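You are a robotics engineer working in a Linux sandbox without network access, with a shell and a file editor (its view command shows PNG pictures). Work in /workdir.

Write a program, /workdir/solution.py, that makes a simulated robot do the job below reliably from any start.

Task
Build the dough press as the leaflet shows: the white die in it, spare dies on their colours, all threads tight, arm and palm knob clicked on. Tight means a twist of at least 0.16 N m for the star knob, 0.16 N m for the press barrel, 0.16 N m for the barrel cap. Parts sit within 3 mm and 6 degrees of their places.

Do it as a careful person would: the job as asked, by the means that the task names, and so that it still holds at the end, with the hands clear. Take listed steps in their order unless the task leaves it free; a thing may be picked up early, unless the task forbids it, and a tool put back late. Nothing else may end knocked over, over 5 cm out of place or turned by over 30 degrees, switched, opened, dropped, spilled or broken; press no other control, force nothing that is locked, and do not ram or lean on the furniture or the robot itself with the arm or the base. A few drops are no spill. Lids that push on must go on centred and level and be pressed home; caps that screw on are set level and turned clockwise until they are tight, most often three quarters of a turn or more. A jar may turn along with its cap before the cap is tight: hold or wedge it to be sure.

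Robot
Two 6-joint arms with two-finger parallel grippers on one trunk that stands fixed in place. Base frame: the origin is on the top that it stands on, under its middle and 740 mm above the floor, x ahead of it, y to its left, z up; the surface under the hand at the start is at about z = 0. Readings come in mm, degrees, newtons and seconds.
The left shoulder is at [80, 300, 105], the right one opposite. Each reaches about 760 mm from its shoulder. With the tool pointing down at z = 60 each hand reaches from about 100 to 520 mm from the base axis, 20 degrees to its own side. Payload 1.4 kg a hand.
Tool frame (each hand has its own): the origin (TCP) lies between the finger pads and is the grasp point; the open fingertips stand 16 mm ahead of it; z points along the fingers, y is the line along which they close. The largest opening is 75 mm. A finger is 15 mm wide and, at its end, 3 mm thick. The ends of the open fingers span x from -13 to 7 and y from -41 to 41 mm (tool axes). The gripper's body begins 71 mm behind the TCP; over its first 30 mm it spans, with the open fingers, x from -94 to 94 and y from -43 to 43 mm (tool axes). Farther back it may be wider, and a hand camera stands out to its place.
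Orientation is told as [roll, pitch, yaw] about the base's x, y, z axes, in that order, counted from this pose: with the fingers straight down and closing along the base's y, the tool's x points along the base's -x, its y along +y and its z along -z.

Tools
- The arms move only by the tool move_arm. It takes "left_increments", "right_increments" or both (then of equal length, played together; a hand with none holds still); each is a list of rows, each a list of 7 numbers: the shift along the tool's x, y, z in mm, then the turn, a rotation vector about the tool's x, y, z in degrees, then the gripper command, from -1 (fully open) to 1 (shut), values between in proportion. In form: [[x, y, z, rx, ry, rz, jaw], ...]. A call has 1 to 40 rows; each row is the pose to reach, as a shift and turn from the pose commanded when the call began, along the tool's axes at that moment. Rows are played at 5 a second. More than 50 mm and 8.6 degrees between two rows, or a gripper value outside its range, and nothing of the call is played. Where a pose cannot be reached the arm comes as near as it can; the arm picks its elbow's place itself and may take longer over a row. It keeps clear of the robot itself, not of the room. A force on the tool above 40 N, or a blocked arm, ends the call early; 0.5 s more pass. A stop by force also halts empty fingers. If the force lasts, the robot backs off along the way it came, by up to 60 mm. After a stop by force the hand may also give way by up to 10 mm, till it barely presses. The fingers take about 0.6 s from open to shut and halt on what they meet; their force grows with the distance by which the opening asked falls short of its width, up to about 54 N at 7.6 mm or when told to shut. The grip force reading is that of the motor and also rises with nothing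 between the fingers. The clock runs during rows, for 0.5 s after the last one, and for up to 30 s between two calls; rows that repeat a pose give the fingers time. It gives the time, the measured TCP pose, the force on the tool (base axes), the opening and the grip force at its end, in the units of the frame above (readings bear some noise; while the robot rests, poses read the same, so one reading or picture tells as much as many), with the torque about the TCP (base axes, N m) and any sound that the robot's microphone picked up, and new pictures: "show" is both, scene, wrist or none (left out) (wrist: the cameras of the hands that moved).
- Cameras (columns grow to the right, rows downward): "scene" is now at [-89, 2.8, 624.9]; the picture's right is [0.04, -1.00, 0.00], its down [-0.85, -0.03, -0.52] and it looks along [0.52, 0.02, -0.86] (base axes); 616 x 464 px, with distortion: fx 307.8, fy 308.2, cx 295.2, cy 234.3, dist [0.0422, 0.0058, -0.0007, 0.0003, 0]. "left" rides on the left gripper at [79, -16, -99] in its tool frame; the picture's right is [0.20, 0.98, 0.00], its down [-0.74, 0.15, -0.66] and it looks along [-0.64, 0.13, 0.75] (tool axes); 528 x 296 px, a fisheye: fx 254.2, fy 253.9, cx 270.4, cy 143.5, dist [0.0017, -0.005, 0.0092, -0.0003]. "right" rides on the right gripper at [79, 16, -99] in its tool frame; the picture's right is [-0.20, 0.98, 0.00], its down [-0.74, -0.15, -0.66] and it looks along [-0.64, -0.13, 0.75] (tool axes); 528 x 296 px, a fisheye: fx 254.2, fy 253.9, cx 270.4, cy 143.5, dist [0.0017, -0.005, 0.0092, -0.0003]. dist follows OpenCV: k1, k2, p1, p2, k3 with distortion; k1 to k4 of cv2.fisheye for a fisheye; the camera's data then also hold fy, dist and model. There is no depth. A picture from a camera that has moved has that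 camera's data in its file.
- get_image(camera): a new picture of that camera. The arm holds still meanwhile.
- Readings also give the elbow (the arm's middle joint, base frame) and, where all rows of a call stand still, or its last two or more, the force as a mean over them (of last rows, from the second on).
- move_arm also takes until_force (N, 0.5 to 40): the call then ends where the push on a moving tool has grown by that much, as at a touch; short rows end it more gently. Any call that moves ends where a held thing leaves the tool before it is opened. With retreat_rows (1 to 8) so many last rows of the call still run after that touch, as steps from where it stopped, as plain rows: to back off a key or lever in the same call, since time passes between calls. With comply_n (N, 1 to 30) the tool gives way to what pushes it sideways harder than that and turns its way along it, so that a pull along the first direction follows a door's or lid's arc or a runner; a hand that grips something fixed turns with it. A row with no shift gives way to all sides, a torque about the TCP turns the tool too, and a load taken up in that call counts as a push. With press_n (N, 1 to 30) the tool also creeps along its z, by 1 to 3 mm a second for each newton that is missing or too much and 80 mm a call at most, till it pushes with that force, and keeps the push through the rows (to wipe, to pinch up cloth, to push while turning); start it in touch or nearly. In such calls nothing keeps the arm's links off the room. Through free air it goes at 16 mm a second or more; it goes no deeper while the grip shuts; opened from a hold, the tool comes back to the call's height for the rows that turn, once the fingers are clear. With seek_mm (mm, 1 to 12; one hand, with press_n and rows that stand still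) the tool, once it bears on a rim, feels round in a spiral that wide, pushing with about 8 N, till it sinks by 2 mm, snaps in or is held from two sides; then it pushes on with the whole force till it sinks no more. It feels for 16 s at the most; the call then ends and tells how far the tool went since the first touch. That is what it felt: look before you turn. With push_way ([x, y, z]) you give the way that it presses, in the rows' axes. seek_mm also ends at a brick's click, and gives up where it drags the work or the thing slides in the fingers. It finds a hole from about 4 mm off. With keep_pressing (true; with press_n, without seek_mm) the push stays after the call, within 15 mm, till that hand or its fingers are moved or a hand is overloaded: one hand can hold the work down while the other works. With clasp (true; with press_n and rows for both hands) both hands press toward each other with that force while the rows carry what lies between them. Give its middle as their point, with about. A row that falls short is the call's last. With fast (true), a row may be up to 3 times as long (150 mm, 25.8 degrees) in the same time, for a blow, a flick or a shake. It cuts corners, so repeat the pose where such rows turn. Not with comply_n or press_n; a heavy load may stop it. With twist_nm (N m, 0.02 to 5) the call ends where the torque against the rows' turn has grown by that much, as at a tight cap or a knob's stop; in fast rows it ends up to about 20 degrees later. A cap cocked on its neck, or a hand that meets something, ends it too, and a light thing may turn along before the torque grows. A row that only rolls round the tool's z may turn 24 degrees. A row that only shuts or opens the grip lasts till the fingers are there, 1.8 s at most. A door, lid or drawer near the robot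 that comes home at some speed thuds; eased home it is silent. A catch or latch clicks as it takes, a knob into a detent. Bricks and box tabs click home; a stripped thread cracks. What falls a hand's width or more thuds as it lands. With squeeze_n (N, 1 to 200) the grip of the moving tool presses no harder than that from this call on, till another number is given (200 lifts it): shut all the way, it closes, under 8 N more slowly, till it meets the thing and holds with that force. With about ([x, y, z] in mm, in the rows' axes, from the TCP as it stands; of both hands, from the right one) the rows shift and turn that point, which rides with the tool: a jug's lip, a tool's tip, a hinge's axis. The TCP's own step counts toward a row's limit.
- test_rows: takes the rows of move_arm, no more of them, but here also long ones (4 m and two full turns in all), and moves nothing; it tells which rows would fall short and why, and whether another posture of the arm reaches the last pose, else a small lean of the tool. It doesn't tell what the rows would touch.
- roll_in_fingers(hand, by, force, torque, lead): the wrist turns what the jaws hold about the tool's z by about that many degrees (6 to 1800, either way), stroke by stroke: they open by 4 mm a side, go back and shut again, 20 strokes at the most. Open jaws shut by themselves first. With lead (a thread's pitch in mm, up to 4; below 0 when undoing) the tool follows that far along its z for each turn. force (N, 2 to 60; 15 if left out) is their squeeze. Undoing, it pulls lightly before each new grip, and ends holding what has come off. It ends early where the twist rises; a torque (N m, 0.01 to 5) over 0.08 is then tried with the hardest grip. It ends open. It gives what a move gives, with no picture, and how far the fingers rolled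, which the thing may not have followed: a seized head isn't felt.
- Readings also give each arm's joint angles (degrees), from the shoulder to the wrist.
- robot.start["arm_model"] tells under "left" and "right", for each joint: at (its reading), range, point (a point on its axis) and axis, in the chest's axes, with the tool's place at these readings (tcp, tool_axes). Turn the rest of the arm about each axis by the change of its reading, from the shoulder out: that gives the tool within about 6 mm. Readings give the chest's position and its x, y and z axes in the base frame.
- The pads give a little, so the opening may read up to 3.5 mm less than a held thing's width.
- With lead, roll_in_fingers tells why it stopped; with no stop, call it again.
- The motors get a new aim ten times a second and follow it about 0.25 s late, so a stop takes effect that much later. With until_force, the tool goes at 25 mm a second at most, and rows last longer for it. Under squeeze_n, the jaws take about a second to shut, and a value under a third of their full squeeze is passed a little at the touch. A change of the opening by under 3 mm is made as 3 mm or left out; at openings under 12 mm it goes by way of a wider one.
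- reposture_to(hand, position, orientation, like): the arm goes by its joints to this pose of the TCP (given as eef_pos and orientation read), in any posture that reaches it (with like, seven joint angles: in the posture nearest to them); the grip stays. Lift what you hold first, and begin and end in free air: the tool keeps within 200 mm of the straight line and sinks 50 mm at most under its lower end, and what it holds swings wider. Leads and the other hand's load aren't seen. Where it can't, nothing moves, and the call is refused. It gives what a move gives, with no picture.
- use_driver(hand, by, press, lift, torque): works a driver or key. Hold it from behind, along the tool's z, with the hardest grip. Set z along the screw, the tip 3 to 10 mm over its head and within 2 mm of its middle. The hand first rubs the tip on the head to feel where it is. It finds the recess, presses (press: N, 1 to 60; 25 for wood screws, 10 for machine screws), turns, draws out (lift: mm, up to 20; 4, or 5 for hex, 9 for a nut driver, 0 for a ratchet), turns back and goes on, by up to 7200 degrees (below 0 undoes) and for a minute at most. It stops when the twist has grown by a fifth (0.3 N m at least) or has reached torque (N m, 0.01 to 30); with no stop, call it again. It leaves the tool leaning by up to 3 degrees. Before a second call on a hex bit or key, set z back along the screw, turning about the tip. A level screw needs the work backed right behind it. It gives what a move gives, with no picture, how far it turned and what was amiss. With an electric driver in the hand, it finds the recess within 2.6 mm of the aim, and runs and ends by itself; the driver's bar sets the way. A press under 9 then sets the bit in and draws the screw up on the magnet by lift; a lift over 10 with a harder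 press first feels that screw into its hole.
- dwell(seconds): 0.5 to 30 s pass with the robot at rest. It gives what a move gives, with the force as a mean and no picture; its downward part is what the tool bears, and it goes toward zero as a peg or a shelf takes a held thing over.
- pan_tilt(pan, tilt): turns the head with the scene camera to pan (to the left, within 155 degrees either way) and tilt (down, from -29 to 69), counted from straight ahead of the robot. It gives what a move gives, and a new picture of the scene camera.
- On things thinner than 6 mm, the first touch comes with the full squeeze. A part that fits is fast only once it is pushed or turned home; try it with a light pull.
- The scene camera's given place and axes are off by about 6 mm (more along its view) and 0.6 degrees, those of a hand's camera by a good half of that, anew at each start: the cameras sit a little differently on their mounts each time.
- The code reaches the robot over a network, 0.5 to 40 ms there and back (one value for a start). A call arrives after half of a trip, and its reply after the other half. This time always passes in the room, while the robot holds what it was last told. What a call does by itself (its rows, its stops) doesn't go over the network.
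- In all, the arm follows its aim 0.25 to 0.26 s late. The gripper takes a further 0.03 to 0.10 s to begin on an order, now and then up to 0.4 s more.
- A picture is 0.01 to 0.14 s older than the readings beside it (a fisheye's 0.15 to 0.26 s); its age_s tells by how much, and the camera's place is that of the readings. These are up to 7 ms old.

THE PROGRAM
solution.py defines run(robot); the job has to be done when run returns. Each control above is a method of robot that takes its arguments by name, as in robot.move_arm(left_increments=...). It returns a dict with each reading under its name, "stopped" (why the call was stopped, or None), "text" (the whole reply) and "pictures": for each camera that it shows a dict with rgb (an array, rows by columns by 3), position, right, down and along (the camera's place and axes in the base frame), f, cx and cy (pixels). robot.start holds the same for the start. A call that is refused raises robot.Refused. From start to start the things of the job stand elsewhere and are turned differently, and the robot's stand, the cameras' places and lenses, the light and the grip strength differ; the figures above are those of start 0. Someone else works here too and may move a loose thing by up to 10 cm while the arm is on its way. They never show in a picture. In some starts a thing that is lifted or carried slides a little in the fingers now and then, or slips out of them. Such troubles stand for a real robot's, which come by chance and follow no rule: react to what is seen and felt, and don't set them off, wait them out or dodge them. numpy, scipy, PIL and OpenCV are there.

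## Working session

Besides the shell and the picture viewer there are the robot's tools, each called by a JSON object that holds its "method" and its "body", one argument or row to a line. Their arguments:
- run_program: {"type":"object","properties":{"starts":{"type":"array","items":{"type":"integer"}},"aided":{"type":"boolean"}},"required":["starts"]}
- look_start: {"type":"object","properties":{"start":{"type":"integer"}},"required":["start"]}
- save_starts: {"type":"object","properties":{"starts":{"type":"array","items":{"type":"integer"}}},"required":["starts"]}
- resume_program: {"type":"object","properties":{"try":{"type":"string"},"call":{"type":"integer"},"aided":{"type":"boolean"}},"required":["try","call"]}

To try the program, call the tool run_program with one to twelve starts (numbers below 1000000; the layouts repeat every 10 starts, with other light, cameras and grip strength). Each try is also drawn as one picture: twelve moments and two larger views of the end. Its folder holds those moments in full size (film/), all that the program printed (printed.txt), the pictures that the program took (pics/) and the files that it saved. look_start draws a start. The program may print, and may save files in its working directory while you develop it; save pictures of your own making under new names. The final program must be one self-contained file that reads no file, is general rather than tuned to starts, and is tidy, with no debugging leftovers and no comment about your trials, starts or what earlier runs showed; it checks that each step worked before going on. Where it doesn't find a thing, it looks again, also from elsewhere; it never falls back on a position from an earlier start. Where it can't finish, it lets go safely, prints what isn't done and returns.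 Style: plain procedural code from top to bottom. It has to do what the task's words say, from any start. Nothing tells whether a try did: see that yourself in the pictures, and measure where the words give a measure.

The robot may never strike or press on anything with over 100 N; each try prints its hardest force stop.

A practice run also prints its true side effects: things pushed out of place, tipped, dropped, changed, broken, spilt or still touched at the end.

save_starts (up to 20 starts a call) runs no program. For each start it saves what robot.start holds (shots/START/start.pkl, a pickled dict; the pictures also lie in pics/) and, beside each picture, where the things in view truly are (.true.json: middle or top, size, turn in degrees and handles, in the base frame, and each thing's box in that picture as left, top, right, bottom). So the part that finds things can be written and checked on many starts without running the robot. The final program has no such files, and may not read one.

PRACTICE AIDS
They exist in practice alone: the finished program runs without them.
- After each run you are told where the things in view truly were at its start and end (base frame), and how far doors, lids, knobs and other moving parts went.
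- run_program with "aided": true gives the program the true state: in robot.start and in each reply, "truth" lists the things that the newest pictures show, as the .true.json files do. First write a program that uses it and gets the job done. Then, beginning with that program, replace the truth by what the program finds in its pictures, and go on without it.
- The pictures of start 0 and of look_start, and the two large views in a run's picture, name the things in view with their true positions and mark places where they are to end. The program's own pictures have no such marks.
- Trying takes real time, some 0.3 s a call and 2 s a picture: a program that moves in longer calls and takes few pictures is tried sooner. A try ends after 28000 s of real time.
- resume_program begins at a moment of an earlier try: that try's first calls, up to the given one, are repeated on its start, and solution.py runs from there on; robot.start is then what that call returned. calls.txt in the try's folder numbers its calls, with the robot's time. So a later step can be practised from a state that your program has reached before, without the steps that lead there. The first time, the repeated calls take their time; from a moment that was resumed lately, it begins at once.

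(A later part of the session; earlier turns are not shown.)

```bash
cd /workdir; cat src/45_look.py
```

```text
# ---------------------------------------------------------------- looking

def arm_shade(hand, count):
    """The first so many balls that cover an arm."""
    centres, radii = arm_balls(hand, posture(hand), 0)
    return centres[:count], radii[:count]


def take_in(camera, picture):
    if camera in SIDE:
        fade_wobble(camera)
    else:
        JOB['things']['head']['pose'] = given_pose(picture)
    centres, radii = map(np.concatenate, zip(*(arm_shade(hand, LINKS if hand == camera else BULK) for hand in SIDE)))
    return {**prepare(picture), 'camera': camera + ' camera', 'arms': (apply(inv(where(camera + ' camera')), centres), radii)}


def look(camera):
    return take_in(camera, act('get_image', camera=camera)['pictures'][camera])


def match(name, picture, leeway):
    """Fits a thing's shape to a picture near where it is believed to be."""
    T, _, cov = relative(name, picture['camera'])
    others = covers(where(picture['camera']), [name], -0.3 if loose(name) else 8)
    return fit(picture, form_of(name), T, 2 * cov + leeway + spread(0.7, 0.5), others)


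def spot(name, picture, leeways=(0,), least=0.5):
    """Corrects the belief by a picture, allowing in turn for these movements of the thing.

    Tells whether the thing is seen there; None if it is out of sight.
    """
    for leeway in leeways:
        found = match(name, picture, leeway)
        if not found or found['amount'] < 15:
            return None
        if found['match'] < least or found['strain'] > 20:
            least = np.clip(found['match'] + 0.12, least, least + 0.12)
        elif found['strain'] < 10 or leeway is leeways[-1]:
            doubt(name, leeway)
            learn_fit(name, picture['camera'], found)
            return True
    return False


def agreement(name, picture):
    """How well a picture shows a thing just where it is believed to be."""
    T = relative(name, picture['camera'])[0]
    found = refine(picture, SHAPES[name], T, T, spread(0.15, 0.15), covers(where(picture['camera']), [name], 8))
    return found['match'] if found and found['amount'] >= 15 else 0.5


def follow(name, pictures):
    """Corrects the belief about a part and tells whether it is seen.

    It is taken to have slid, a little or far, only if the pictures together agree clearly better with that.
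    """
    slide, outcomes = SLID, []
    if holder_of(name):
        carry = adjoint(inv(JOB['things'][name]['pose']) @ shift(z=8))
        slide = carry @ spread((3, 0.3, 3), (2, 5, 2)) @ carry.T
    before = {key: JOB[key] for key in ('cov', 'things', *SIDE)}
    for size, price in ((0, 0), (1, 0.13), (2.2, 0.35)):
        if not outcomes or max(outcome[0] for outcome in outcomes) < 0.85 * len(pictures) - price:
            JOB.update(copy.deepcopy(before))
            doubt(name, size ** 2 * slide)
            seen = [spot(name, picture) for picture in pictures]
            merit = sum(agreement(name, picture) for picture in pictures) - price - 0.15 * size * (False in seen)
            outcomes.append((merit, any(seen), {key: JOB[key] for key in before}))
    _, seen, belief = max(outcomes, key=lambda outcome: outcome[0])
    JOB.update(belief)
    return seen


def watch(hand, point, subjects, beside=None, near=190, others=None):
    """Brings a hand's camera to where it sees a point between its fingers: from above, or across another camera's view.

    It leaves room for these postures of the other arm, and tells whether it found such a place. The white die is seen
    from a little above, as it does not stand out against the walls.
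    """
    turns, slants, rolls, ranges = (a.ravel() for a in np.meshgrid(
        np.arange(0, 360, 12), (25, 40, 55, 70, 84), (-120, -80, -40, 0, 40, 80, 120), near * np.array([1, 1.25, 1.6, 2.1])))
    mount = JOB['things'][hand + ' camera']['pose']
    poses = (shift(*point) @ turn('z', turns) @ turn('y', -slants) @ DOWN @ turn('z', rolls) @ shift(z=-ranges)
             @ turn('x', 7 * SIDE[hand]) @ turn('y', 28) @ shift(*-mount[:3, 3]))
    q = joints_for(hand, poses)
    able = slack(hand, q) > 3
    if not able.any():
        return False
    q, eyes, ranges = q[able], poses[able] @ mount, ranges[able]
    sights, gaps = unit(point - eyes[:, :3, 3]), room(hand, q, 75, others=others)
    wanted = 36 + 6 * np.sqrt(np.diag(JOB['cov'])[JOB[hand]['rows']][:6].max())
    costs = ranges / 50 + (q[:, 0] / 90) ** 4 + (q[:, 5] / 90) ** 2 + (np.maximum(wanted - gaps, 0) / 8) ** 2 + whim(len(q)) / 2
    marks = point + ring(24, 0)[::6, :3]
    costs += 12 * shaded(eyes[:, None, :3, 3], marks, *arm_shade(other_hand(hand), None)).mean(1)
    if beside:
        costs += 5 * (sights @ unit(point - where(beside)[:3, 3])) ** 2
        costs += 25 * (sights[:, 2] + 0.42) ** 2 if 'white die' in subjects else 2 * sights[:, 2] ** 2
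    else:
        costs += 8 * (1 + sights[:, 2]) ** 2
    best = [i for i in np.argsort(costs) if gaps[i] > 20][:25]
    if not best:
        return False
    hidden = [1 - unhidden(apply(inv(eye), marks), covers(eye, [*subjects, *SIDE], 12)).mean() for eye in eyes[best]]
    JOB[hand]['opening'] = 75.0
    travel(hand, q[best[np.argmin(costs[best] + 12 * np.array(hidden))]], 3)
    return True
```

```bash
cd /workdir; cat src/60_plan.py src/70_handle.py
```

```text
# ---------------------------------------------------------------- choosing grips
# A grip is the tool's pose in the part's frame. Round parts may be taken from any side and set down in any turn.

def grips(heights, depth, tilts, width, headings=(0,), x=0.0, seating=0.0):
    """Grips whose pads meet the part at these heights, so far ahead of the TCP, with the tool tilted about its closing line."""
    return [{'pose': shift(x, 0, height) @ turn('z', heading) @ turn('y', -tilt) @ DOWN @ shift(z=-depth), 'depth': depth,
             'width': width, 'cost': (tilt / 25) ** 2, 'seating': seating}
            for height, tilt, heading in itertools.product(heights, tilts, headings)]


BARRED = 1000.0
ARM_RING = 90.0
MILD = (-40, -30, -20, -10, 0, 10, 20, 30, 40)
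STEEP = MILD + (-75, -62, -50, 50, 62, 75)
ACROSS_AXIS = (-88, -75, -68, -62, -55, 55, 62, 68, 75, 88)
GRIPS = {**dict.fromkeys([*POCKETS, 'white die'], grips([9], 12.5, MILD, 46) + grips([10], 11.5, MILD, 46, seating=2)),
         'cleaning pin': grips([48], 5, STEEP, 13) + grips([48], 13, ACROSS_AXIS, 13, seating=2),
         'drip cup': grips([22], 5, STEEP, 52),
         'press arm': grips([8], 11.5, MILD, 31.6, (0, 180))
         + grips([8], 11.5, MILD[::2], 66, np.add.outer((0, 180), (-50, -25, 0, 25, 50)).ravel(), ARM_RING, BARRED),
         'star knob': grips([14], 9.5, STEEP, 36), 'barrel': grips([45, 60], 2, STEEP + (88,), 53),
         'plunger': grips([88], 4, STEEP, 9.8) + grips([68], 4, (-10, -5, 0, 5, 10), 9.8, seating=BARRED)
         + grips([88], 11, ACROSS_AXIS, 9.8, seating=2),
         'barrel cap': grips([10, 12], 10, STEEP, 60), 'palm knob': grips([23.5], 8, STEEP, 40)}

# Each part: what it goes on, its place there, the rims on its way (their height above that place, and how far the part
# must sink past them to count as in), and how it is made fast.
STEPS = {**{name: ('stand', shift(x, POCKET_ROW, POCKET_FLOOR), [(4, 1.3)], 'laid') for name, x in POCKETS.items()},
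         'cleaning pin': ('stand', shift(*PIN_BLOCK, 17.5), [(20.5, 2.5)], 'laid'),
         'drip cup': ('stand', shift(*PRESS_AXIS, POCKET_FLOOR), [(4, 1.8)], 'laid'),
         'press arm': ('stand', shift(*POST, 95), [(25, 2.5), (10.3, 2.5)], 'clicked'),
         'star knob': ('stand', shift(*POST, 107), [(13, 2)], 'screwed'),
         'white die': ('press arm', shift(ARM_RING, 0, 14.8), [(4.9, 1.5)], 'laid'),
         'barrel': ('press arm', shift(ARM_RING, 0, 12.4), [(14.4, 2.5), (7.3, 0.8)], 'screwed'),
         'plunger': ('barrel', shift(z=14.4), [(70.6, 2.5)], 'laid'),
         'barrel cap': ('barrel', shift(z=73), [(45, 2.5), (12, 2)], 'screwed'),
         'palm knob': ('plunger', shift(z=101), [(14, 2)], 'clicked')}


def column(name, key):
    return np.array([grip[key] for grip in GRIPS[name]])


def turns_of(name, step):
    """The turns about its axis that make no difference to a part."""
    return np.zeros(1) if name == 'press arm' else np.arange(0, 360.0, step)


def hover(name):
    """The height over its seat at which a part is clear of all rims; the cap's hole lies deep in its skirt."""
    return STEPS[name][2][0][0] + (26 if name == 'barrel cap' else 14)


def wide(name):
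    return min(75, column(name, 'width').max() + (45 if name == 'plunger' else 20))


def backed_off(name, grip):
    """The grip drawn back along the fingers till their tips are clear of the part; the plunger's rod may stay between them."""
    points = apply(inv(grip), SHAPES[name]['edges'][::5, :3])
    ahead = np.where(abs(points[..., 0] + 10) < 45, points[..., 2], np.inf).min(-1)
    return grip @ shift(z=np.maximum(ahead - TIP - 16, -40 if name == 'plunger' else -np.inf))


def whim(shape):
    """Random costs that grow with each failed try, so that the next one is made differently."""
    return np.random.default_rng(JOB['tries']).uniform(0, 3 * JOB['tries'], shape)


def strain_of(hand, poses, opening, *skip):
    """What it costs to pass through tool poses, the first of them at the work; rows are choices.

    A hand that holds its part already may go a little nearer to the limits.
    """
    q = joints_for(hand, poses)
    spare, leeway = slack(hand, q).min(-1), 4 if load_of(hand) else 2
    costs = np.full(spare.shape, BARRED)
    able = spare > -leeway
    if able.any():
        q, spare = q[able], spare[able]
        gap = room(hand, q, opening, skip=skip, finger_worth=5, others=[PARKED]).min(-1)
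        costs[able] = (BARRED * (gap < 4 - 3 * leeway) + (np.maximum(22 - gap, 0) / 7) ** 2
                       + (np.maximum(10 - spare, 0) / 5) ** 2 + 6 * np.maximum(-spare, 0)
                       + (q[:, 0, 5] / 90) ** 2 + ((q[:, 0, 4] - 90) / 45) ** 2 + (np.maximum(60 - q[:, 0, 2], 0) / 25) ** 2)
    return costs


def handling_costs(hand, name, pose, grip, rise, sunk=0.0):
    """The cost of taking or leaving a part at these poses with these grips."""
    at = shift(z=sunk) @ pose @ grip
    away = shift(z=sunk) @ pose @ backed_off(name, grip)
    return strain_of(hand, np.stack([at, (at + away) / 2, away, shift(z=rise) @ at], -3), wide(name), name)


def cloth_risk(name, tool):
    """How much nearer than 16 mm the napkin is to the fingertips or to what lies between them."""
    tips = np.array([(x, y * wide(name) / 2, TIP) for x in (-6, 6) for y in (-1, -0.7, 0, 0.7, 1)])
    return np.maximum(16 - napkin_gap(apply(tool, tips)).min(-1), 0)


def taking_costs(hand, name, pose):
    """For each grip and each side of the part."""
    grip = turn('z', turns_of(name, 15)) @ column(name, 'pose')[:, None]
    return handling_costs(hand, name, pose, grip, 30) + column(name, 'cost')[:, None] + cloth_risk(name, pose @ grip)


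def seat_of(name):
    parent, seat = STEPS[name][:2]
    return where(parent) @ seat


def seating_costs(hand, name, grip):
    """For each of these grips and each turn of the part on its seat.

    An arm is less steady when it reaches far, and a thread needs room to be turned clockwise.
    """
    fastening = STEPS[name][3]
    seats = seat_of(name) @ turn('z', turns_of(name, 10))
    costs = handling_costs(hand, name, seats, grip[:, None], hover(name), 2.5 if fastening == 'laid' else 0.5)
    costs += (max(norm(seats[0, :2, 3] - (60, 300 * SIDE[hand])) - 400, 0) / 30) ** 2
    if fastening == 'screwed':
        turning = strain_of(hand, (seats @ grip[:, None])[:, :, None], wide(name), name)
        stroke = np.cumprod([np.roll(turning, k, 1) < 12 for k in range(1, 10)], 0).sum(0)
        costs = costs + 0.5 * (9 - stroke) + BARRED * (stroke < 4)
    return costs


def free_places(name, lying=False):
    """Level places where a part can stand or lie for a while, the roomiest first."""
    x, y = np.mgrid[40:570:6.0, -350:510:6.0]
    height, edge = support(x, y)
    points = np.stack([x, y, height + 6], -1)
    gaps = np.min([clearance(points, [name]), distance(TRUNK['solids'], points) - 30, napkin_gap(points) - 20,
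                   norm(points - middle_of('holder'), axis=-1) - 22, np.where(edge < 7, 0, FAR)], 0)
    middles = np.mgrid[15:len(x) - 15:2, 15:len(x.T) - 15:2].reshape(2, -1)
    places, rests = [], resting_poses(name, lying)[::2]
    for rest in rests[(lean(rests) > 80) == lying]:
        footprint = apply(rest, edge_points(SHAPES[name], shift(100, 0, -3000) @ rest))[:, :2]
        least = gaps[tuple(middles[:, :, None] + np.unique(np.round(footprint / 6).astype(int), axis=0).T[:, None])].min(1)
        merit = np.where(least > 16, least - 0.05 * abs(y[tuple(middles)] - where('stand')[1, 3] + 100), -BARRED)
        for _ in range(4 if lying else 14):
            if merit.max() > -BARRED:
                i, j = middles[:, merit.argmax()]
                merit[norm(middles.T - (i, j), axis=1) < 9] = -BARRED
                places.append(shift(x[i, j], y[i, j], height[i, j]) @ rest)
    return places


def meets_body(hand, name, grip):
    """Whether the robot would stop short of a grip, or of places close by, to keep clear of itself."""
    arm, at, margin = JOB[hand], where(name) @ grip, max(0, 9 - 3 * JOB['tries'])
    q = joints_for(hand, np.array([where(name) @ backed_off(name, grip), *(shift(*dots(margin, 0, count=4).T) @ at), shift(z=30) @ at]))
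    q = q - bend_terms(hand, q[1], 0) @ arm['bends']
    poses = forward(hand, np.r_[np.linspace(arm['command'], PARKED, 10)[:-1], np.linspace(PARKED, q[0], 14)[:-1], q])
    rows = np.c_[untwist(inv(poses[0]) @ poses[1:]), np.full(len(poses) - 1, 1 - wide(name) / 37.5)]
    return "robot's body" in act('test_rows', **{hand + '_increments': rows.tolist()})['text']


def plan(name):
    """The hand and grip with which to take a part, and the place to set it down if it has to be taken anew (else None)."""
    pose, sides = where(name), turns_of(name, 15)
    taking = {hand: taking_costs(hand, name, pose) + whim((len(GRIPS[name]), 1)) + whim(len(sides)) for hand in SIDE}
    seating = {hand: seating_costs(hand, name, column(name, 'pose')).min(1) + column(name, 'cost') + column(name, 'seating')
               for hand in SIDE}
    choices = [(taking[hand] + seating[hand][:, None], hand, None) for hand in SIDE]
    for lying, fair in [(False, 10)] * (name != 'cleaning pin') + [(True, BARRED)]:
        for place in free_places(name, lying) if min(costs.min() for costs, _, _ in choices) > fair else []:
            there = {hand: taking_costs(hand, name, place).min(1) for hand in SIDE}
            onward = min((there[hand] + seating[hand]).min() for hand in SIDE)
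            detour = 8 + 0.005 * norm((place - pose)[:2, 3])
            choices += [(taking[hand] + there[hand][:, None] + onward + detour, hand, place) for hand in SIDE]
    for _ in range(40):
        costs, hand, place = min(choices, key=lambda choice: choice[0].min())
        if costs.min() >= BARRED:
            break
        style, side = np.unravel_index(costs.argmin(), costs.shape)
        grip = {**GRIPS[name][style], 'pose': turn('z', sides[side]) @ GRIPS[name][style]['pose']}
        if not meets_body(hand, name, grip['pose']):
            return hand, grip, place
        for costs, other, _ in choices:
            costs[style, side] += BARRED * (other == hand)
    raise RuntimeError('found no grip for the %s' % name)


# ---------------------------------------------------------------- taking and leaving parts

def hand_over(name, to, cov):
    """From now on the thing goes with another."""
    T, _, known = relative(name, to)
    believe(name, T, known + cov, to)


def aim(name, pose):
    """The tool pose that brings a held part to a pose."""
    return pose @ inv(JOB['things'][name]['pose'])


def grasp(name, hand, grip):
    """Closes a hand on a part; tells whether the part was where it was thought to be."""
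    park(other_hand(hand))
    JOB[hand]['opening'] = 75.0
    doubt(name, spread(1.5, 1))
    ready = backed_off(name, grip['pose'])
    for _ in range(3):
        travel(hand, joints_for(hand, where(name) @ ready), 3)
        picture = look(hand)
        if not spot(name, picture, (0, spread(5, 7))):
            JOB['not at'].setdefault(name, []).append(mark(where(name), name))
            lose(name)
            scan(picture, [name])
            return False
        if norm((where(name) @ ready - where(hand))[:3, 3]) < 9:
            break
    JOB[hand]['opening'] = wide(name)
    glide(hand, where(name) @ ready @ shift(z=12), rest=1)
    for short in (4.5, 0):
        glide(hand, where(name) @ grip['pose'] @ shift(z=-short))
    settle(hand, where(name) @ grip['pose'], 1.8, 1.4)
    width = set_jaws(hand, 0)
    if not -5 < width - grip['width'] < 3:
        doubt(name, SLID)
        raise RuntimeError('missed the %s' % name)
    JOB[hand].update({'held width': width, 'grip': grip['pose']})
    JOB['fallen'].discard(name)
    JOB['not at'].pop(name, None)
    off = untwist(relative(name, hand)[0] @ grip['pose']) * (1, 0, 1, 0, 1, 0)
    carry = adjoint(grip['pose'] @ shift(z=grip['depth']))
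    believe(name, twist(off) @ inv(grip['pose']), carry @ spread((1.5, 0.3, 1.5), (0.6, 2.5, 1.5)) @ carry.T, hand)
    return True


def let_go(name, hand, on, cov):
    grip = inv(JOB['things'][name]['pose'])
    hand_over(name, on, cov)
    set_jaws(hand, wide(name))
    draw_back(hand, where(name) @ backed_off(name, grip), 3)


def study(name, hand, *more):
    """Looks at a part and at what it is to go on, with both hands' cameras and any more; tells whether the part is seen."""
    doubt(name, spread(0.3, 0.3))
    pictures, press_seen = [look(camera) for camera in (hand, other_hand(hand), *more)], []
    for picture in pictures:
        press_seen.append(spot('stand', picture, (0, NUDGED)))
        press_seen += [spot(other, picture) for other in ('press arm', 'barrel', 'plunger') if other in JOB['done']]
    if False in press_seen and True not in press_seen and not spot('stand', look('scene'), (0, NUDGED)):
        raise RuntimeError('the stand is not where it was')
    return follow(name, pictures)


def offset(name):
    """A part's place over its seat."""
    return (inv(seat_of(name)) @ where(name))[:3, 3]


def note_fall(name):
    """A part that left the fingers over its seat has dropped on to that; elsewhere it has to be looked for."""
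    parent, seat, rims, fastening = STEPS[name]
    if norm(offset(name)[:2]) > 6:
        JOB['fallen'].add(name)
        lose(name)
    else:
        height = 0 if fastening == 'laid' else min(offset(name)[2], rims[-1][0] - 2)
        believe(name, seat @ shift(z=height), spread((2, 2, 5), 4), parent)


def set_down(name, hand, place):
    park(other_hand(hand))
    grip = inv(JOB['things'][name]['pose'])
    places = place @ turn('z', turns_of(name, 10))
    place = places[handling_costs(hand, name, places, grip, 30).argmin()]
    travel(hand, joints_for(hand, aim(name, shift(z=25) @ place)), 3)
    follow(name, [look(hand)])
    glide(hand, aim(name, shift(z=5) @ place), rest=0)
    glide(hand, aim(name, shift(z=-2.5) @ place), 3)
    landed = shift(*(where(name) - place)[:2, 3]) @ place
    let_go(name, hand, None, spread(1, 1))
    believe(name, landed, resting_doubt(name, landed))


def over_seat(name, heading, height, aside=(0, 0, 0)):
    return aim(name, shift(*aside) @ seat_of(name) @ turn('z', heading) @ shift(z=height))


RASTER = [(0, 0)] + [(out, across * (-1) ** k) for k, (out, across) in enumerate(
    [(0, 1.5), (0, 1.5), (0.7, 1.5), (0.7, 2), (-0.7, 2), (-0.7, 2), (-1.4, 2), (-1.4, 2.5), (0, 2.5), (1.4, 2.5), (1.4, 2.5),
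     (2.1, 2.5), (2.1, 3), (0.7, 3), (-0.7, 3), (-2.1, 3), (-2.1, 3), (-2.8, 3), (0, 3), (2.8, 3)])]


def feel_in(name, hand, heading, rim, sink):
    """Lowers the part past a rim; if it bears on it, slides it lightly to and fro till it sinks.

    A die needs only to be centred: the fingertips may bear on the rim, and it drops in when it is let go.
    """
    if offset(name)[2] > rim + 4:
        glide(hand, over_seat(name, heading, rim + 3), 8, rest=3)
        study(name, hand)
    settle(hand, over_seat(name, heading, rim + 2), 0.6, 1.5)
    glide(hand, over_seat(name, heading, rim - 4.5), 2, rest=3, force=(0, 0, -0.3))
    outward = unit((seat_of(name) - shift(60, 300 * SIDE[hand]))[:3, 3] * (1, 1, 0))
    drag = 0.8
    for k, (out, across) in enumerate(RASTER):
        study(name, hand)
        if offset(name)[2] < rim - sink or SHAPES[name] is DIE and k > 2 and norm(offset(name)[:2]) < 1:
            return
        aside = out * outward + across * np.cross([0, 0, 1], outward)
        way = unit((seat_of(name)[:3, 3] + aside - where(name)[:3, 3]) * (1, 1, 0))
        glide(hand, over_seat(name, heading, offset(name)[2] - 2, aside), 2, rest=3, force=drag * way - (0, 0, 1))
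        drag = np.clip(drag + 0.15 * (seat_of(name)[:3, 3] + aside - where(name)[:3, 3]) @ way, 0, 3)
    raise RuntimeError('the %s does not go in' % name)


def press(hand, force, rest=2):
    return glide(hand, shift(z=-0.5 * np.sign(force)) @ where(hand), rest=rest, force=(0, 0, -force))


def holder_of(name):
    return JOB['things'][name]['on'] if JOB['things'][name]['on'] in SIDE else None


def bring(name):
    """Takes a part, by way of the table if need be, into a hand that can seat it."""
    folds = 0
    for _ in range(8):
        if holder_of(name):
            return holder_of(name)
        seek(name)
        doubtful = fallen(name) or name in JOB['not at'] or lean(where(name)) > 5 or napkin_gap(middle_of(name)) < 70
        covered = doubtful and look_closely(name)
        hand, grip, place = plan(name)
        if folds < 2 and (covered or cloth_risk(name, where(name) @ grip['pose']) > 7):
            folds += 1
            fold_napkin(middle_of(name)[:2])
            continue
        if grasp(name, hand, grip):
            draw_back(hand, shift(z=30) @ where(hand), 0)
            if place is not None:
                set_down(name, hand, place)
    raise RuntimeError('could not get a good grip on the %s' % name)


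def observe(name, hand, height):
    """Has the other hand watch a part's seat; tells whether the part is seen."""
    lowered = shift(z=-offset(name)[2]) @ where(hand)
    postures = list(joints_for(hand, np.array([where(hand), lowered, lowered @ shift(z=-40)])))
    placed = watch(other_hand(hand), seat_of(name)[:3, 3] + (0, 0, height), [name, STEPS[name][0]], hand + ' camera', others=postures)
    return study(name, hand) if placed else study(name, hand, 'scene')


def line_up(name, hand):
    """Brings the held part over its seat; returns the turn in which it is to go on."""
    costs = seating_costs(hand, name, inv(JOB['things'][name]['pose'])[None])[0]
    if costs.min() >= BARRED:
        put_aside(hand)
        raise RuntimeError('the %s cannot be seated with this grip' % name)
    heading = turns_of(name, 10)[np.argmin(costs + whim(len(costs)))]
    travel(hand, joints_for(hand, over_seat(name, heading, hover(name))), 3)
    observe(name, hand, np.mean(STEPS[name][2], 0)[0])
    return heading


def put_aside(hand):
    """Sets down what a hand holds, at a free place."""
    name, held = load_of(hand)
    places = free_places(name) + free_places(name, True)
    costs = [handling_costs(hand, name, place @ turn('z', turns_of(name, 10)), inv(held), 30).min() + lean(place) / 3
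             for place in places]
    if not places or min(costs) >= BARRED:
        raise RuntimeError('found no place for the %s' % name)
    set_down(name, hand, places[np.argmin(costs)])


def lay_in(name, hand, heading):
    glide(hand, over_seat(name, heading, -1.5), 8)
    let_go(name, hand, STEPS[name][0], spread(1.5, 1.5))


def click_on(name, hand, heading):
    glide(hand, over_seat(name, heading, max(0, offset(name)[2] - 5)), 3, rest=0)
    for force in (5, 10, 16, 22, 28, 34):
        if 'heard' in press(hand, force)['text']:
            break
    relax(hand)
    let_go(name, hand, STEPS[name][0], spread(1.5, 1.5))
    doubt('stand', NUDGED / 4)


PITCHES = {'star knob': 1.25, 'barrel': 2.0, 'barrel cap': 2.0}
FIRM = 0.5


def swing(name, hand, grip, headings, heights, pace=56, **options):
    """Turns the tool about the seat's axis, from one heading and height to another."""
    poses = seat_of(name) @ turn('z', np.linspace(*headings, 30)) @ shift(z=np.linspace(*heights, 30)) @ grip
    return steer(hand, paced(hand, joints_for(hand, poses), pace), **options)


def stroke_ends(name, hand, grip, heading):
    """The headings between which the hand can turn the part."""
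    ends = []
    for way in (1, -1):
        headings = heading + way * np.arange(0, 220, 5.0)
        poses = seat_of(name) @ turn('z', headings) @ shift(z=[[0], [8]]) @ grip
        costs = strain_of(hand, poses[..., None, :, :], wide(name), name).max(0)
        ends.append(headings[max(0, np.cumprod(costs < 15).sum() - 1)])
    return ends


def screw_on(name, hand, heading):
    """Turns the part in strokes till the twist rises, and then makes sure that it is tight."""
    parent, seat = STEPS[name][:2]
    press(hand, 2)
    press(hand, 4, 3)
    study(name, hand)
    park(other_hand(hand))
    grip, height = inv(JOB['things'][name]['pose']), offset(name)[2]
    believe(name, seat @ shift(z=height), spread((0.4, 0.4, 2), 0.7), parent)
    first, last = stroke_ends(name, hand, JOB[hand]['grip'], heading)
    start, torque, droop, to_go = heading, 0, 0, 1.5 * 360 * max(height, 4) / PITCHES[name]
    for stroke in itertools.count():
        if set_jaws(hand, 0, 22) < JOB[hand]['held width'] - 6:
            raise RuntimeError('missed the %s' % name)
        droop = np.clip(droop + 0.6 * (height - (inv(seat_of(name)) @ where(hand) @ inv(grip))[2, 3]), -2, 7)
        lower = max(0, height - PITCHES[name] * (start - last) / 360)
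        reply = swing(name, hand, grip, (start, last), (height, lower), 22, rest=1, force=(0, 0, -(stroke < 2)), twist_nm=0.3)
        held = inv(seat_of(name)) @ where(hand) @ inv(grip)
        end = last + (angle(held[1, 0], held[0, 0]) - last + 90) % 360 - 90
        height, to_go = np.interp(end, (last, start), (lower, height)), to_go - max(start - end, 40)
        if reply['stopped'] or reply[hand + '_wrist_torque'][2] > 0.25:
            set_jaws(hand, 0)
            for _ in range(6):
                reply = swing(name, hand, grip, (end, end - 1.5), (height, height))
                end, torque = end - 1.5, reply[hand + '_wrist_torque'][2]
                if torque > FIRM:
                    break
            relax(hand)
        set_jaws(hand, wide(name))
        if torque > FIRM or to_go < 0:
            break
        start, grip = first, JOB[hand]['grip']
        swing(name, hand, grip, (end, start), (height, height + droop))
        settle(hand, seat_of(name) @ turn('z', start) @ shift(z=height + droop) @ grip, 2, 1.5)
        relax(hand)
    swing(name, hand, grip, (end, heading), (height, height), rest=0)
    draw_back(hand, seat_of(name) @ turn('z', heading) @ shift(z=height) @ backed_off(name, grip), 3)
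    JOB['things'][name]['pose'] = seat @ shift(z=height)
    doubt('stand', NUDGED / 4)
    if torque < FIRM:
        raise RuntimeError('the %s does not get tight' % name)
    observe(name, hand, SHAPES[name]['middle'][2] / 2)


FASTEN = {'laid': lay_in, 'clicked': click_on, 'screwed': screw_on}
```

```bash
cd /workdir; cat src/80_run.py src/65_seek.py
```

```text
# ---------------------------------------------------------------- the job

def engaged(name):
    """Whether a part is past the last rim on its way, and only has to be made fast."""
    parent, _, rims, fastening = STEPS[name]
    return fastening != 'laid' and JOB['things'][name]['on'] == parent and norm(offset(name)[:2]) < 3 and offset(name)[2] < rims[-1][0] - 1


def take_hold_again(name):
    """Grips a part on its seat; returns the hand and the part's turn."""
    costs = {hand: seating_costs(hand, name, column(name, 'pose')) + (2 * column(name, 'cost') + column(name, 'seating'))[:, None]
             for hand in SIDE}
    hand = min(SIDE, key=lambda hand: costs[hand].min())
    style, k = np.unravel_index(costs[hand].argmin(), costs[hand].shape)
    heading = turns_of(name, 10)[k]
    JOB['things'][name]['pose'] = STEPS[name][1] @ turn('z', heading) @ shift(z=offset(name)[2])
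    if costs[hand].min() >= BARRED or not grasp(name, hand, GRIPS[name][style]):
        raise RuntimeError('cannot take hold of the %s again' % name)
    return hand, heading


def seated(name):
    """Whether a part is within the tolerances. It cannot sink into its seat, so what seems to lie lower counts less."""
    T, allowed = inv(seat_of(name)) @ where(name), 2.4 + 0.3 * JOB['tries']
    return max(norm(T[:2, 3]), T[2, 3], -T[2, 3] / 2, lean(T) / 1.4 + min(T[2, 3], 0)) < allowed


def check_seat(name, hand):
    """Makes sure that a part that was let go sits in its place; in doubt it is looked at from elsewhere."""
    parent, seat = STEPS[name][:2]
    if not study(name, hand) or not seated(name):
        doubt(name, spread(1, 2))
        watch(hand, middle_of(name), [name, parent], other_hand(hand) + ' camera')
        if not study(name, hand, 'scene'):
            find_anew([name], look('scene'))
            raise RuntimeError('the %s is not seen in its place' % name)
    if not seated(name):
        raise RuntimeError('the %s is not in its place' % name)
    T = inv(seat_of(name)) @ where(name)
    believe(name, seat @ turn('z', angle(T[1, 0], T[0, 0])), spread(0.4, (0.4, 0.4, 0.7)), parent)


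def surround(name):
    """Brings both cameras to a part that may lie in its seat after all; returns the hand that looks from above."""
    parent, seat = STEPS[name][:2]
    believe(name, seat, spread(2, 3), parent)
    hand = 'left' if middle_of(name)[1] > 0 else 'right'
    if not watch(hand, middle_of(name), [name, parent]):
        raise RuntimeError('cannot get a view of the %s' % name)
    watch(other_hand(hand), middle_of(name), [name, parent], hand + ' camera')
    return hand


def fit_part(name):
    parent, _, rims, fastening = STEPS[name]
    near_seat = JOB['things'][name]['on'] == parent and norm(offset(name)) < 6
    if fastening == 'laid' and near_seat and JOB['tries'] % 2:
        hand = surround(name)
    elif engaged(name):
        hand, heading = take_hold_again(name)
        FASTEN[fastening](name, hand, heading)
    else:
        hand = bring(name)
        heading = line_up(name, hand)
        for rim, sink in rims:
            feel_in(name, hand, heading, rim, sink)
        FASTEN[fastening](name, hand, heading)
    check_seat(name, hand)
    JOB['done'].append(name)


def withdraw(hand):
    """Gets a hand clear of the work: a held part goes straight up, empty fingers open and go straight back."""
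    load = load_of(hand)
    if abs(posture(hand) - PARKED).max() < 8:
        return
    if JOB[hand]['adrift']:
        anchor(hand)
    relax(hand)
    if load:
        over = offset(load[0])
        draw_back(hand, shift(z=max(10, hover(load[0]) - over[2]) if norm(over[:2]) < 15 else 10) @ where(hand), 2)
    else:
        set_jaws(hand, min(75, JOB['reading'][hand + '_opening'] + 18))
        if room(hand, posture(hand), JOB[hand]['opening']) < 20:
            draw_back(hand, where(hand) @ shift(z=-45), 2)
    park(hand)


def attempt(action, *arguments):
    """Carries out an action; tells whether it went well."""
    try:
        action(*arguments)
    except (RuntimeError, ValueError, JOB['robot'].Refused) as trouble:
        print('trouble:', trouble)
        return False
    return True


def persist(action, *arguments):
    """Tries an action several times, with the hands withdrawn and the table looked over in between."""
    for tries in range(6):
        JOB['tries'] = tries
        if attempt(action, *arguments):
            JOB['tries'] = 0
            return True
        for hand in 2 * sorted(SIDE, key=lambda hand: bool(load_of(hand))):
            attempt(withdraw, hand)
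            forget_bends(hand, 0.07)
        attempt(survey)
        for hand in SIDE:
            if load_of(hand) and tries > 1:
                attempt(put_aside, hand)
            if not load_of(hand) and tries in (2, 4):
                forget_bends(hand, 0.4)
                attempt(calibrate, hand)
    return False


def run(robot):
    JOB.update(robot=robot, reading=robot.start)
    start_belief()
    for hand in SIDE:
        spot(hand, take_in(hand, robot.start['pictures'][hand]))
    picture = take_in('scene', robot.start['pictures']['scene'])
    for names in (FIXTURES[:1], FIXTURES):
        scan(picture, names)
    going = persist(survey) and all(persist(calibrate, hand) for hand in ('right', 'left'))
    for _ in range(len(STEPS) + 5):
        review(look('scene'))
        to_do = [name for name in STEPS if name not in JOB['done']]
        if not going or not to_do:
            break
        going = persist(fit_part, to_do[0])
    for hand in SIDE:
        if load_of(hand):
            attempt(put_aside, hand)
        attempt(park, hand)
    print('not done: ' + ', '.join(to_do) if to_do else 'the dough press is built')
# ---------------------------------------------------------------- keeping track of the table

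def find_anew(names, picture):
    """Looks for things afresh; those that the picture does not show are taken to be where they were."""
    before = {name: (thing['pose'], JOB['cov'][thing['rows'], thing['rows']].copy(), thing['on'])
              for name, thing in JOB['things'].items() if name in names}
    for name in names:
        lose(name)
    scan(picture, names)
    for name in names:
        if lost(name) or name in JOB['done'] and norm(offset(name)[:2]) < 12:
            believe(name, *before[name])
        elif name in JOB['done']:
            JOB['done'].remove(name)


def review(picture):
    """Follows the loose things that are no longer where they were."""
    if spot('stand', picture, (0, NUDGED)) is False:
        find_anew(['stand'], picture)
    movable = [name for name in known_things() if loose(name) or name in (*FIXTURES[1:], *POCKETS) and not holder_of(name)]
    fits = {name: match(name, picture, spread(1.5, 1.5)) for name in movable}
    find_anew([name for name, seen in fits.items() if seen and seen['amount'] > 25 and seen['match'] < 0.55], picture)


def turn_head(pan, tilt):
    return take_in('scene', act('pan_tilt', pan=float(pan), tilt=float(tilt))['pictures']['scene'])


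def look_over(picture):
    """Finds all that is lost in a picture of the head camera."""
    review(picture)
    scan(picture, ['stand'])
    if not lost('stand'):
        scan(picture, FIXTURES)
        scan(picture, STEPS)


def survey():
    """Raises the arms and looks over the whole table; the head ends facing the stand."""
    for hand in SIDE:
        park(hand)
    picture = turn_head(25, 58)
    look_over(picture)
    chart(picture)
    if any(map(lost, SHAPES)):
        look_over(turn_head(-22, 60))
    if lost('stand'):
        raise RuntimeError('the stand is not to be seen')
    look_over(turn_head(angle(*(middle_of('stand') - where('head')[:3, 3])[1::-1]) - 8, 57))


def calibrate(hand):
    """Learns an arm's errors by looking at the stand from two places."""
    park(other_hand(hand))
    for along, near in ((-100, 260), (70, 200)):
        point = apply(where('stand'), np.array([[along * SIDE[hand], 0, PLATE_TOP]]))[0]
        watch(hand, point, ['stand'], hand + ' camera' if near < 250 else None, near)
        picture = look(hand)
        if not spot('stand', picture):
            forget_bends(hand, 1)
            raise RuntimeError('the %s hand does not see the stand where it was' % hand)
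        spot(hand + ' board', picture, least=0.6)


def fold_napkin(near):
    """Pinches the napkin's edge next to a place, if a hand gets there, and lays it back towards the napkin's middle."""
    cloth = JOB['napkin']
    edge = cloth[norm(cloth - near, axis=1).argmin()]
    way = np.r_[unit(cloth.mean(0) - edge), 0]
    inward, headings, tilts = (a.ravel() for a in np.meshgrid((35, 45, 55), np.arange(0, 360, 15), np.arange(0, 61, 10)))
    tips = shift(*edge, 1.5 + 5 * np.sin(np.radians(tilts))) @ shift(*np.outer(way, inward))
    pinch = tips @ turn('z', headings) @ turn('y', -tilts) @ DOWN @ shift(z=-TIP)
    stops = shift(*(np.outer((0, 0, 60, 60, 60), way) + np.outer((0, 60, 55, 30, 95), (0, 0, 1))).T) @ pinch[:, None]
    hand = 'left' if edge[1] > 0 else 'right'
    costs = strain_of(hand, stops, 44) + (tilts / 30) ** 2 + ((inward - 40) / 12) ** 2 + whim(len(tilts))
    if costs.min() >= BARRED:
        return
    pinch, above, carried, laid, clear = stops[costs.argmin()]
    park(other_hand(hand))
    JOB[hand]['opening'] = 44.0
    travel(hand, joints_for(hand, above))
    glide(hand, pinch, 8, force=(0, 0, -1))
    if set_jaws(hand, 0, 20) < 20:
        glide(hand, above, rest=0)
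        glide(hand, carried, rest=0)
        glide(hand, laid)
        above = clear
    set_jaws(hand, 55)
    glide(hand, above, rest=0)
    survey()


def look_closely(name):
    """Has a hand's camera find out how a part lies; tells whether the napkin lies on it."""
    hand = 'left' if middle_of(name)[1] > 0 else 'right'
    park(other_hand(hand))
    if not watch(hand, middle_of(name), [name], near=220):
        return False
    picture = look(hand)
    if napkin_gap(middle_of(name)) < 70:
        spot(name, picture)
        if napkin_share(name, picture) > 0.17:
            return True
    find_anew([name], picture)
    return False


def seek(name):
    """Finds a lost part: with the head camera, then with the hands' cameras, and at last under the napkin."""
    if lost(name):
        survey()
    if lost(name) and name in JOB['last'] and not fallen(name):
        JOB['fallen'].add(name)
        survey()
    for aside in ((170, -110), (170, 110), (-90, 140), (-90, -140)):
        point = np.r_[np.clip(expected(name) + aside, TABLE[0] + 100, JOB['walls'] - 130), 10]
        hand = 'left' if point[1] > 0 else 'right'
        if lost(name):
            park(other_hand(hand))
        if lost(name) and watch(hand, point, [], near=270):
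            picture = look(hand)
            spot('stand', picture, (0, NUDGED))
            scan(picture, [name])
    if lost(name) and JOB['not at'].pop(name, None) and JOB['tries'] % 2:
        survey()
    for _ in range(3):
        if lost(name) and napkin_gap(expected(name)) < 280:
            fold_napkin(expected(name))
    if lost(name):
        raise RuntimeError('the %s is not to be found' % name)
```

```bash
cd /workdir; cat src/50_room.py src/55_motion.py
```

```text
# ---------------------------------------------------------------- room for the arms

LINK_BALLS = {1: [(0, 0, z, 42) for z in (0, 55, 110, 165, 215, 264)],
              2: [(-60, 0, z, 40) for z in (30, 85, 140, 195, 245)] + [(-42, 0, 0, 48)],
              3: [(0, 0, 37, 40), (0, 0, 74, 40), (-38, 0, 40, 34), (-60, 0, 72, 42)]}
HAND_BALLS = [(-44, 0, -135, 36), (-44, 0, -105, 36), (-78, 0, -100, 20)]
HAND_BALLS += [(x, y, -82, 20) for x in (-78, -44, -10) for y in (-27, 0, 27)]
CAMERA_BALLS = [(79, -16, -101, 21), (45, -12, -116, 13), (15, -6, -130, 13)]
TIP = 17.0
FINGER_BALLS = [(4.7, 1.4, TIP - 2, 2), (-4.3, 1.4, TIP - 2, 2), (4, 2.2, 3, 3), (-11, 2, 3, 3), (3, 3.2, -10, 4.5),
                (-21, 2.5, -10, 4.5), (0, 7, -28, 8), (-17, 7, -28, 8), (-34, 6, -28, 8), (-5, 14, -54, 16), (-30, 14, -54, 16),
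                (-55, 11, -50, 14), (-79, 13, -62, 17)]
POLE = [drum(50, 0, 50), drum(36, 0, 105, -12), hull([(x - z * 0.267, y, z) for x, y in corners(24, 24) for z in (0, 700)])]
PLATES = {hand: [prism(corners(36, 100, 60, 300 * s), 0, 6)] for hand, s in SIDE.items()}
BASES = {hand: [drum(42, 0, 105, 60, 300 * s)] for hand, s in SIDE.items()}
TRUNK = {'solids': sum([*BASES.values(), *PLATES.values()], POLE), 'middle': np.zeros(3), 'size': 1000}
SHUNNED = [drum(48, 0, 80)] + [hull([(x, y, z) for x, y in corners(30, 115, 60, 300 * s) for z in (0, 35)]
                                    + [*ring(56, 88, 60, 300 * s)[::10, :3]]) for s in SIDE.values()]
LINKS = sum(map(len, LINK_BALLS.values()))
BULK = LINKS + len(HAND_BALLS) + len(CAMERA_BALLS)
FAR = 60.0
PARKED = np.array([0, -35, 95, 15, 90, 0.0])


def other_hand(hand):
    return 'left' if hand == 'right' else 'right'


def arm_balls(hand, q, opening, load=None):
    """Balls that cover an arm: their centres and radii. Those of the links come first, those of fingers and load last."""
    frames = link_frames(hand, inverse(hand, where(hand + ' foot') @ forward(hand, q)))
    fingers = np.array(FINGER_BALLS) + (0, opening / 2, 0, 0)
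    tool = [HAND_BALLS, np.array(CAMERA_BALLS) * (1, SIDE[hand], 1, 1), fingers, fingers * (1, -1, 1, 1)]
    if load:
        points = edge_points(SHAPES[load[0]], shift(300, 0, 300))
        points = apply(load[1], points[::max(1, len(points) // 40)])
        tool.append(np.c_[points, np.zeros(len(points))])
    groups = {k: np.array(balls, float) for k, balls in {**LINK_BALLS, 6: np.vstack(tool)}.items()}
    return (np.concatenate([apply(frames[k], balls[:, :3]) for k, balls in groups.items()], -2),
            np.concatenate([balls[:, 3] for balls in groups.values()]))


def load_of(hand):
    return next(((name, JOB['things'][name]['pose']) for name in known_things() if JOB['things'][name]['on'] == hand), None)


def room(hand, q, opening, load=None, skip=(), finger_worth=1.0, others=None):
    """The least gap between an arm at these true joint angles and all else; gaps at fingertips and load may count for more.

    The other arm counts, with a margin, in the given postures or else in its present one. The zones round the robot's
    feet, which it may refuse to enter, count as a narrow gap.
    """
    centres, radii = arm_balls(hand, q, opening, load)
    other = other_hand(hand)
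    gaps = np.minimum(centres[..., 2], distance(POLE + PLATES[hand] + PLATES[other] + BASES[other], centres))
    gaps[..., 2:] = np.minimum(gaps[..., 2:], (JOB['walls'] - centres[..., 2:, :2]).min(-1))
    own = norm(centres[..., LINKS:, None, :] - centres[..., None, :4, :], axis=-1).min(-1) - radii[0]
    wary = np.maximum(np.minimum(own - 10, distance(SHUNNED, centres[..., LINKS:, :])), radii[LINKS:] + 1)
    gaps[..., LINKS:] = np.min([gaps[..., LINKS:], own, wary, distance(BASES[hand], centres[..., LINKS:, :])], 0)
    for name in known_things():
        if name not in skip and JOB['things'][name]['on'] != hand:
            form, T = SHAPES[name], where(name)
            near = norm(centres - apply(T, form['middle'][None]), axis=-1) < form['size'] + radii + FAR
            gaps[near] = np.minimum(gaps[near], distance(form['solids'], apply(inv(T), centres[near])))
    theirs, sizes = arm_balls(other, others or [posture(other)], JOB[other]['opening'])
    margins = np.where(np.arange(len(sizes)) < 4, 22, 32)
    for centre, radius in zip(theirs[:, sizes > 7].reshape(-1, 3), np.tile((sizes + margins)[sizes > 7], len(theirs))):
        if abs(centre[1] - np.clip(centre[1], centres[..., 1].min(), centres[..., 1].max())) < 170:
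            gaps = np.minimum(gaps, norm(centres - centre, axis=-1) - radius)
    gaps = gaps - radii
    gaps[..., radii < 9] *= finger_worth
    return np.minimum(gaps[..., 1:].min(-1), FAR)


def joints_for(hand, T):
    """The true joint angles that put the tool at a pose."""
    return inverse(hand, inv(where(hand + ' foot')) @ T @ inv(JOB['things'][hand]['pose']))


def slack(hand, q):
    """How far, in degrees, the motors are from their limits and the wrist from the first axis."""
    motors = q - (posture(hand) - JOB[hand]['motors'])
    pitches = np.radians(np.cumsum(motors[..., 1:4], -1))
    out = SHOULDER + (np.sin(pitches) * (UPPER_ARM, FOREARM, WRIST)).sum(-1) - FOREARM_RISE * np.cos(pitches[..., 1])
    return np.minimum(np.minimum(motors - LOWEST, HIGHEST - motors).min(-1), (out - 105) / 3)


def find_way(hand, goal):
    """A smooth way in joint space that keeps clear of things, bent at random till it does."""
    start, load = posture(hand), load_of(hand)
    opening = JOB['reading'][hand + '_opening'] if load else JOB[hand]['opening']
    along = np.linspace(0, 1, int(np.clip(abs(goal - start).max() / 2.5, 8, 36)))[:, None]
    straight = start + along * (goal - start)
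    bows = np.sin(np.pi * along * (1, 2, 3)) / (1, 2, 3)
    ends = room(hand, straight[[0, -1]], opening, load)
    strayed = np.minimum(along, 1 - along)[:, 0] * len(along) * 4
    wanted = np.minimum(32, np.where(along[:, 0] < 0.5, ends[0], ends[1]) + strayed)
    least = min(0, *slack(hand, straight[[0, -1]]))
    random = np.random.default_rng(len(along) + int(JOB['reading']['time']))
    best = np.zeros((3, 6))
    for k, scatter in enumerate((0, 6, 12, 20, 10, 5, 3) + (30, 15, 8, 4) * 4):
        tries = best + scatter * random.normal(size=(70 if k else 1, 3, 6)) * random.uniform(0.2, 1, (70 if k else 1, 1, 1))
        tries[0] = best
        ways = straight + bows @ tries
        gaps = room(hand, ways, opening, load)
        lack = np.maximum(wanted - gaps, 0) + 8 * np.maximum(least - slack(hand, ways), 0)
        costs = (lack ** 2).mean(1) + 0.2 * lack.max(1) ** 2 + 0.25 * norm(np.diff(ways, axis=1), axis=2).sum(1)
        i = costs.argmin()
        best = tries[i]
        fair = (gaps[i] >= np.minimum(wanted - 3, 10)).all() and slack(hand, ways[i]).min() > least - 2
        if lack[i].max() < 4 and k in (0, 4, 5) or fair and k >= 6:
            return ways[i]
    raise RuntimeError('found no clear way for the %s arm' % hand)


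# ---------------------------------------------------------------- moving the arms
# The joints are springs with friction: a command leads its joint by the friction's share, and by that of a wanted force.

LAG = np.array([0.4, 0.8, 0.95, 0.72, 0.72, 0.62])
STIFFNESS = np.radians([80, 80, 80, 10, 10, 10])
WEIGHTS = {'barrel': 2.3, 'barrel cap': 1.3, 'plunger': 0.8, 'press arm': 1.2, 'drip cup': 0.8}


def act(control, **arguments):
    """Calls a control of the robot and takes in its readings."""
    reply = getattr(JOB['robot'], control)(**arguments)
    if 'left_eef_pos' in reply:
        JOB['reading'] = reply
        for hand in SIDE:
            JOB[hand]['motors'] = inverse(hand, read_pose(hand))
    return reply


def anchor(hand):
    """Commands the pose that the tool has, so that the commanded pose is known again."""
    arm, reading = JOB[hand], JOB['reading']
    arm['command'] = arm['motors']
    act('reposture_to', hand=hand, position=reading[hand + '_eef_pos'], orientation=reading[hand + '_orientation'])
    arm['adrift'] = False


def play(hand, commands, **options):
    """Plays joint commands as rows; raises if they were cut short or the hand lost its load."""
    arm = JOB[hand]
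    for k in range(0, len(commands), 40):
        poses = forward(hand, [arm['command'], *commands[k:k + 40]])
        steps = untwist(inv(poses[:-1]) @ poses[1:])
        fast = bool(norm(steps[:, :3], axis=1).max() > 48 or norm(steps[:, 3:], axis=1).max() > 8)
        rows = np.c_[untwist(inv(poses[0]) @ poses[1:]), np.full(len(steps), 1 - arm['opening'] / 37.5)]
        reply = act('move_arm', **{hand + '_increments': rows.tolist()}, fast=fast, **options)
        arm['command'] = commands[k:k + 40][-1]
        halted = reply['stopped'] or 'out of reach' in reply['text'] and 'a pose was out of reach'
        if halted:
            arm['command'], arm['push'], arm['adrift'] = arm['motors'], np.zeros(6), True
        load = load_of(hand)
        if load and reply[hand + '_opening'] < arm['held width'] - 5:
            note_fall(load[0])
            raise RuntimeError('the %s slipped out of the fingers' % load[0])
        if halted and 'torque grew' in halted:
            break
        if halted:
            raise RuntimeError('the %s arm stopped: %s' % (hand, halted))
    return reply


def lead_for(hand, q, force):
    """The lead by which the joints bear the load's weight and push the load, or else the fingertips, with a force."""
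    load = load_of(hand)
    at = apply(forward(hand, q) @ load[1], SHAPES[load[0]]['middle'][None])[0] if load else forward(hand, q)[:3, 3]
    force = np.add(force, (0, 0, WEIGHTS.get(load[0], 0.2) if load else 0))
    return joint_twists(hand, q)[0].T @ np.r_[force, np.radians(np.cross(at, force))] * 0.0573 / STIFFNESS


def steer(hand, way, rest=2, force=(0, 0, 0), **options):
    """Follows true joint angles, one for each row, with a lead against friction and for a force."""
    arm = JOB[hand]
    if arm['adrift']:
        anchor(hand)
    bend, before = posture(hand) - arm['motors'], arm['motors']
    lead = arm['sag'] + np.clip(arm['command'] - before - arm['push'] - arm['sag'], -2 * LAG, 2 * LAG)
    here, heading, commands = before, np.zeros(6), []
    for q in np.array(way) - bend:
        moving = abs(q - here) > 0.05
        heading = np.where(moving, np.sign(q - here), heading)
        lead = np.where(moving & (heading * (lead - arm['sag']) < 0.6 * LAG), arm['sag'] + 0.9 * heading * LAG, lead)
        here = np.where(moving, q, here)
        commands.append(here + lead)
    push = lead_for(hand, way[-1], force)
    commands = commands + np.linspace(arm['push'], push, len(commands) + 1)[1:]
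    arm['push'] = push
    reply = play(hand, [*commands] + [commands[-1]] * rest, **options)
    if rest > 1 and not np.any(force):
        surprise = np.clip(arm['command'] - arm['motors'] - push - heading * LAG - arm['sag'], -0.7, 0.7)
        arm['sag'] = np.clip(arm['sag'] + 0.45 * surprise * (heading * (arm['motors'] - before) > 0.5), -1.2, 1.2)
    return reply


def paced(hand, way, mm):
    """Cuts a way into rows of at most so many mm, easing in and out."""
    poses = forward(hand, way)
    steps = untwist(inv(poses[:-1]) @ poses[1:])
    lengths = np.max([norm(steps[:, :3], axis=1), 3 * norm(steps[:, 3:], axis=1), 4 * abs(np.diff(way, axis=0)[:, :5]).max(1)], 0)
    marks = np.r_[0, np.cumsum(lengths + 1e-6)]
    count = int(marks[-1] / mm + 0.6) + 1 + (marks[-1] > mm)
    ramp = np.arange(1, count + 1)
    pace = np.minimum(1, np.minimum(ramp / 2, ramp[::-1] / 2.5))
    return np.stack([np.interp(np.cumsum(pace) / pace.sum() * marks[-1], marks, joint) for joint in np.transpose(way)], 1)


def travel(hand, goal, rest=2):
    steer(hand, paced(hand, find_way(hand, goal), 46 if load_of(hand) else 56), rest)


def line_to(hand, T):
    """The joint angles along the straight line from the tool to a pose."""
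    start = where(hand)
    return joints_for(hand, start @ twist(np.linspace(0, 1, 12)[:, None] * untwist(inv(start) @ T)))


def glide(hand, T, mm=12, **options):
    way = line_to(hand, T)
    if slack(hand, way[-1]) < -6:
        raise RuntimeError('a pose is beyond the %s arm' % hand)
    return steer(hand, paced(hand, way, mm), **options)


def draw_back(hand, T, rest):
    """Moves the tool straight towards a pose, as far as the joints allow."""
    way = line_to(hand, T)
    steer(hand, paced(hand, way[:max(2, np.cumprod(slack(hand, way) > -5).sum())], 12), rest)


def settle(hand, T, across, upright):
    """Corrects the tool's place, twice at most, till it is within these tolerances."""
    for _ in range(2):
        if norm((where(hand) - T)[:3, 3] / (across, across, upright)) < 1:
            break
        glide(hand, T, rest=1)


def relax(hand):
    """Lets the arm stop pushing."""
    arm = JOB[hand]
    rows = 1 + int(abs(arm['push']).sum() / 7)
    arm['push'] = lead_for(hand, posture(hand), 0)
    play(hand, np.linspace(arm['command'], arm['motors'] + arm['sag'] + arm['push'], rows + 1)[1:])


def set_jaws(hand, opening, squeeze=200):
    if JOB[hand]['adrift']:
        anchor(hand)
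    JOB[hand]['opening'] = float(opening)
    return play(hand, [JOB[hand]['command']], squeeze_n=squeeze)[hand + '_opening']


def park(hand):
    if abs(posture(hand) - PARKED).max() > 8:
        travel(hand, PARKED, 0)
```

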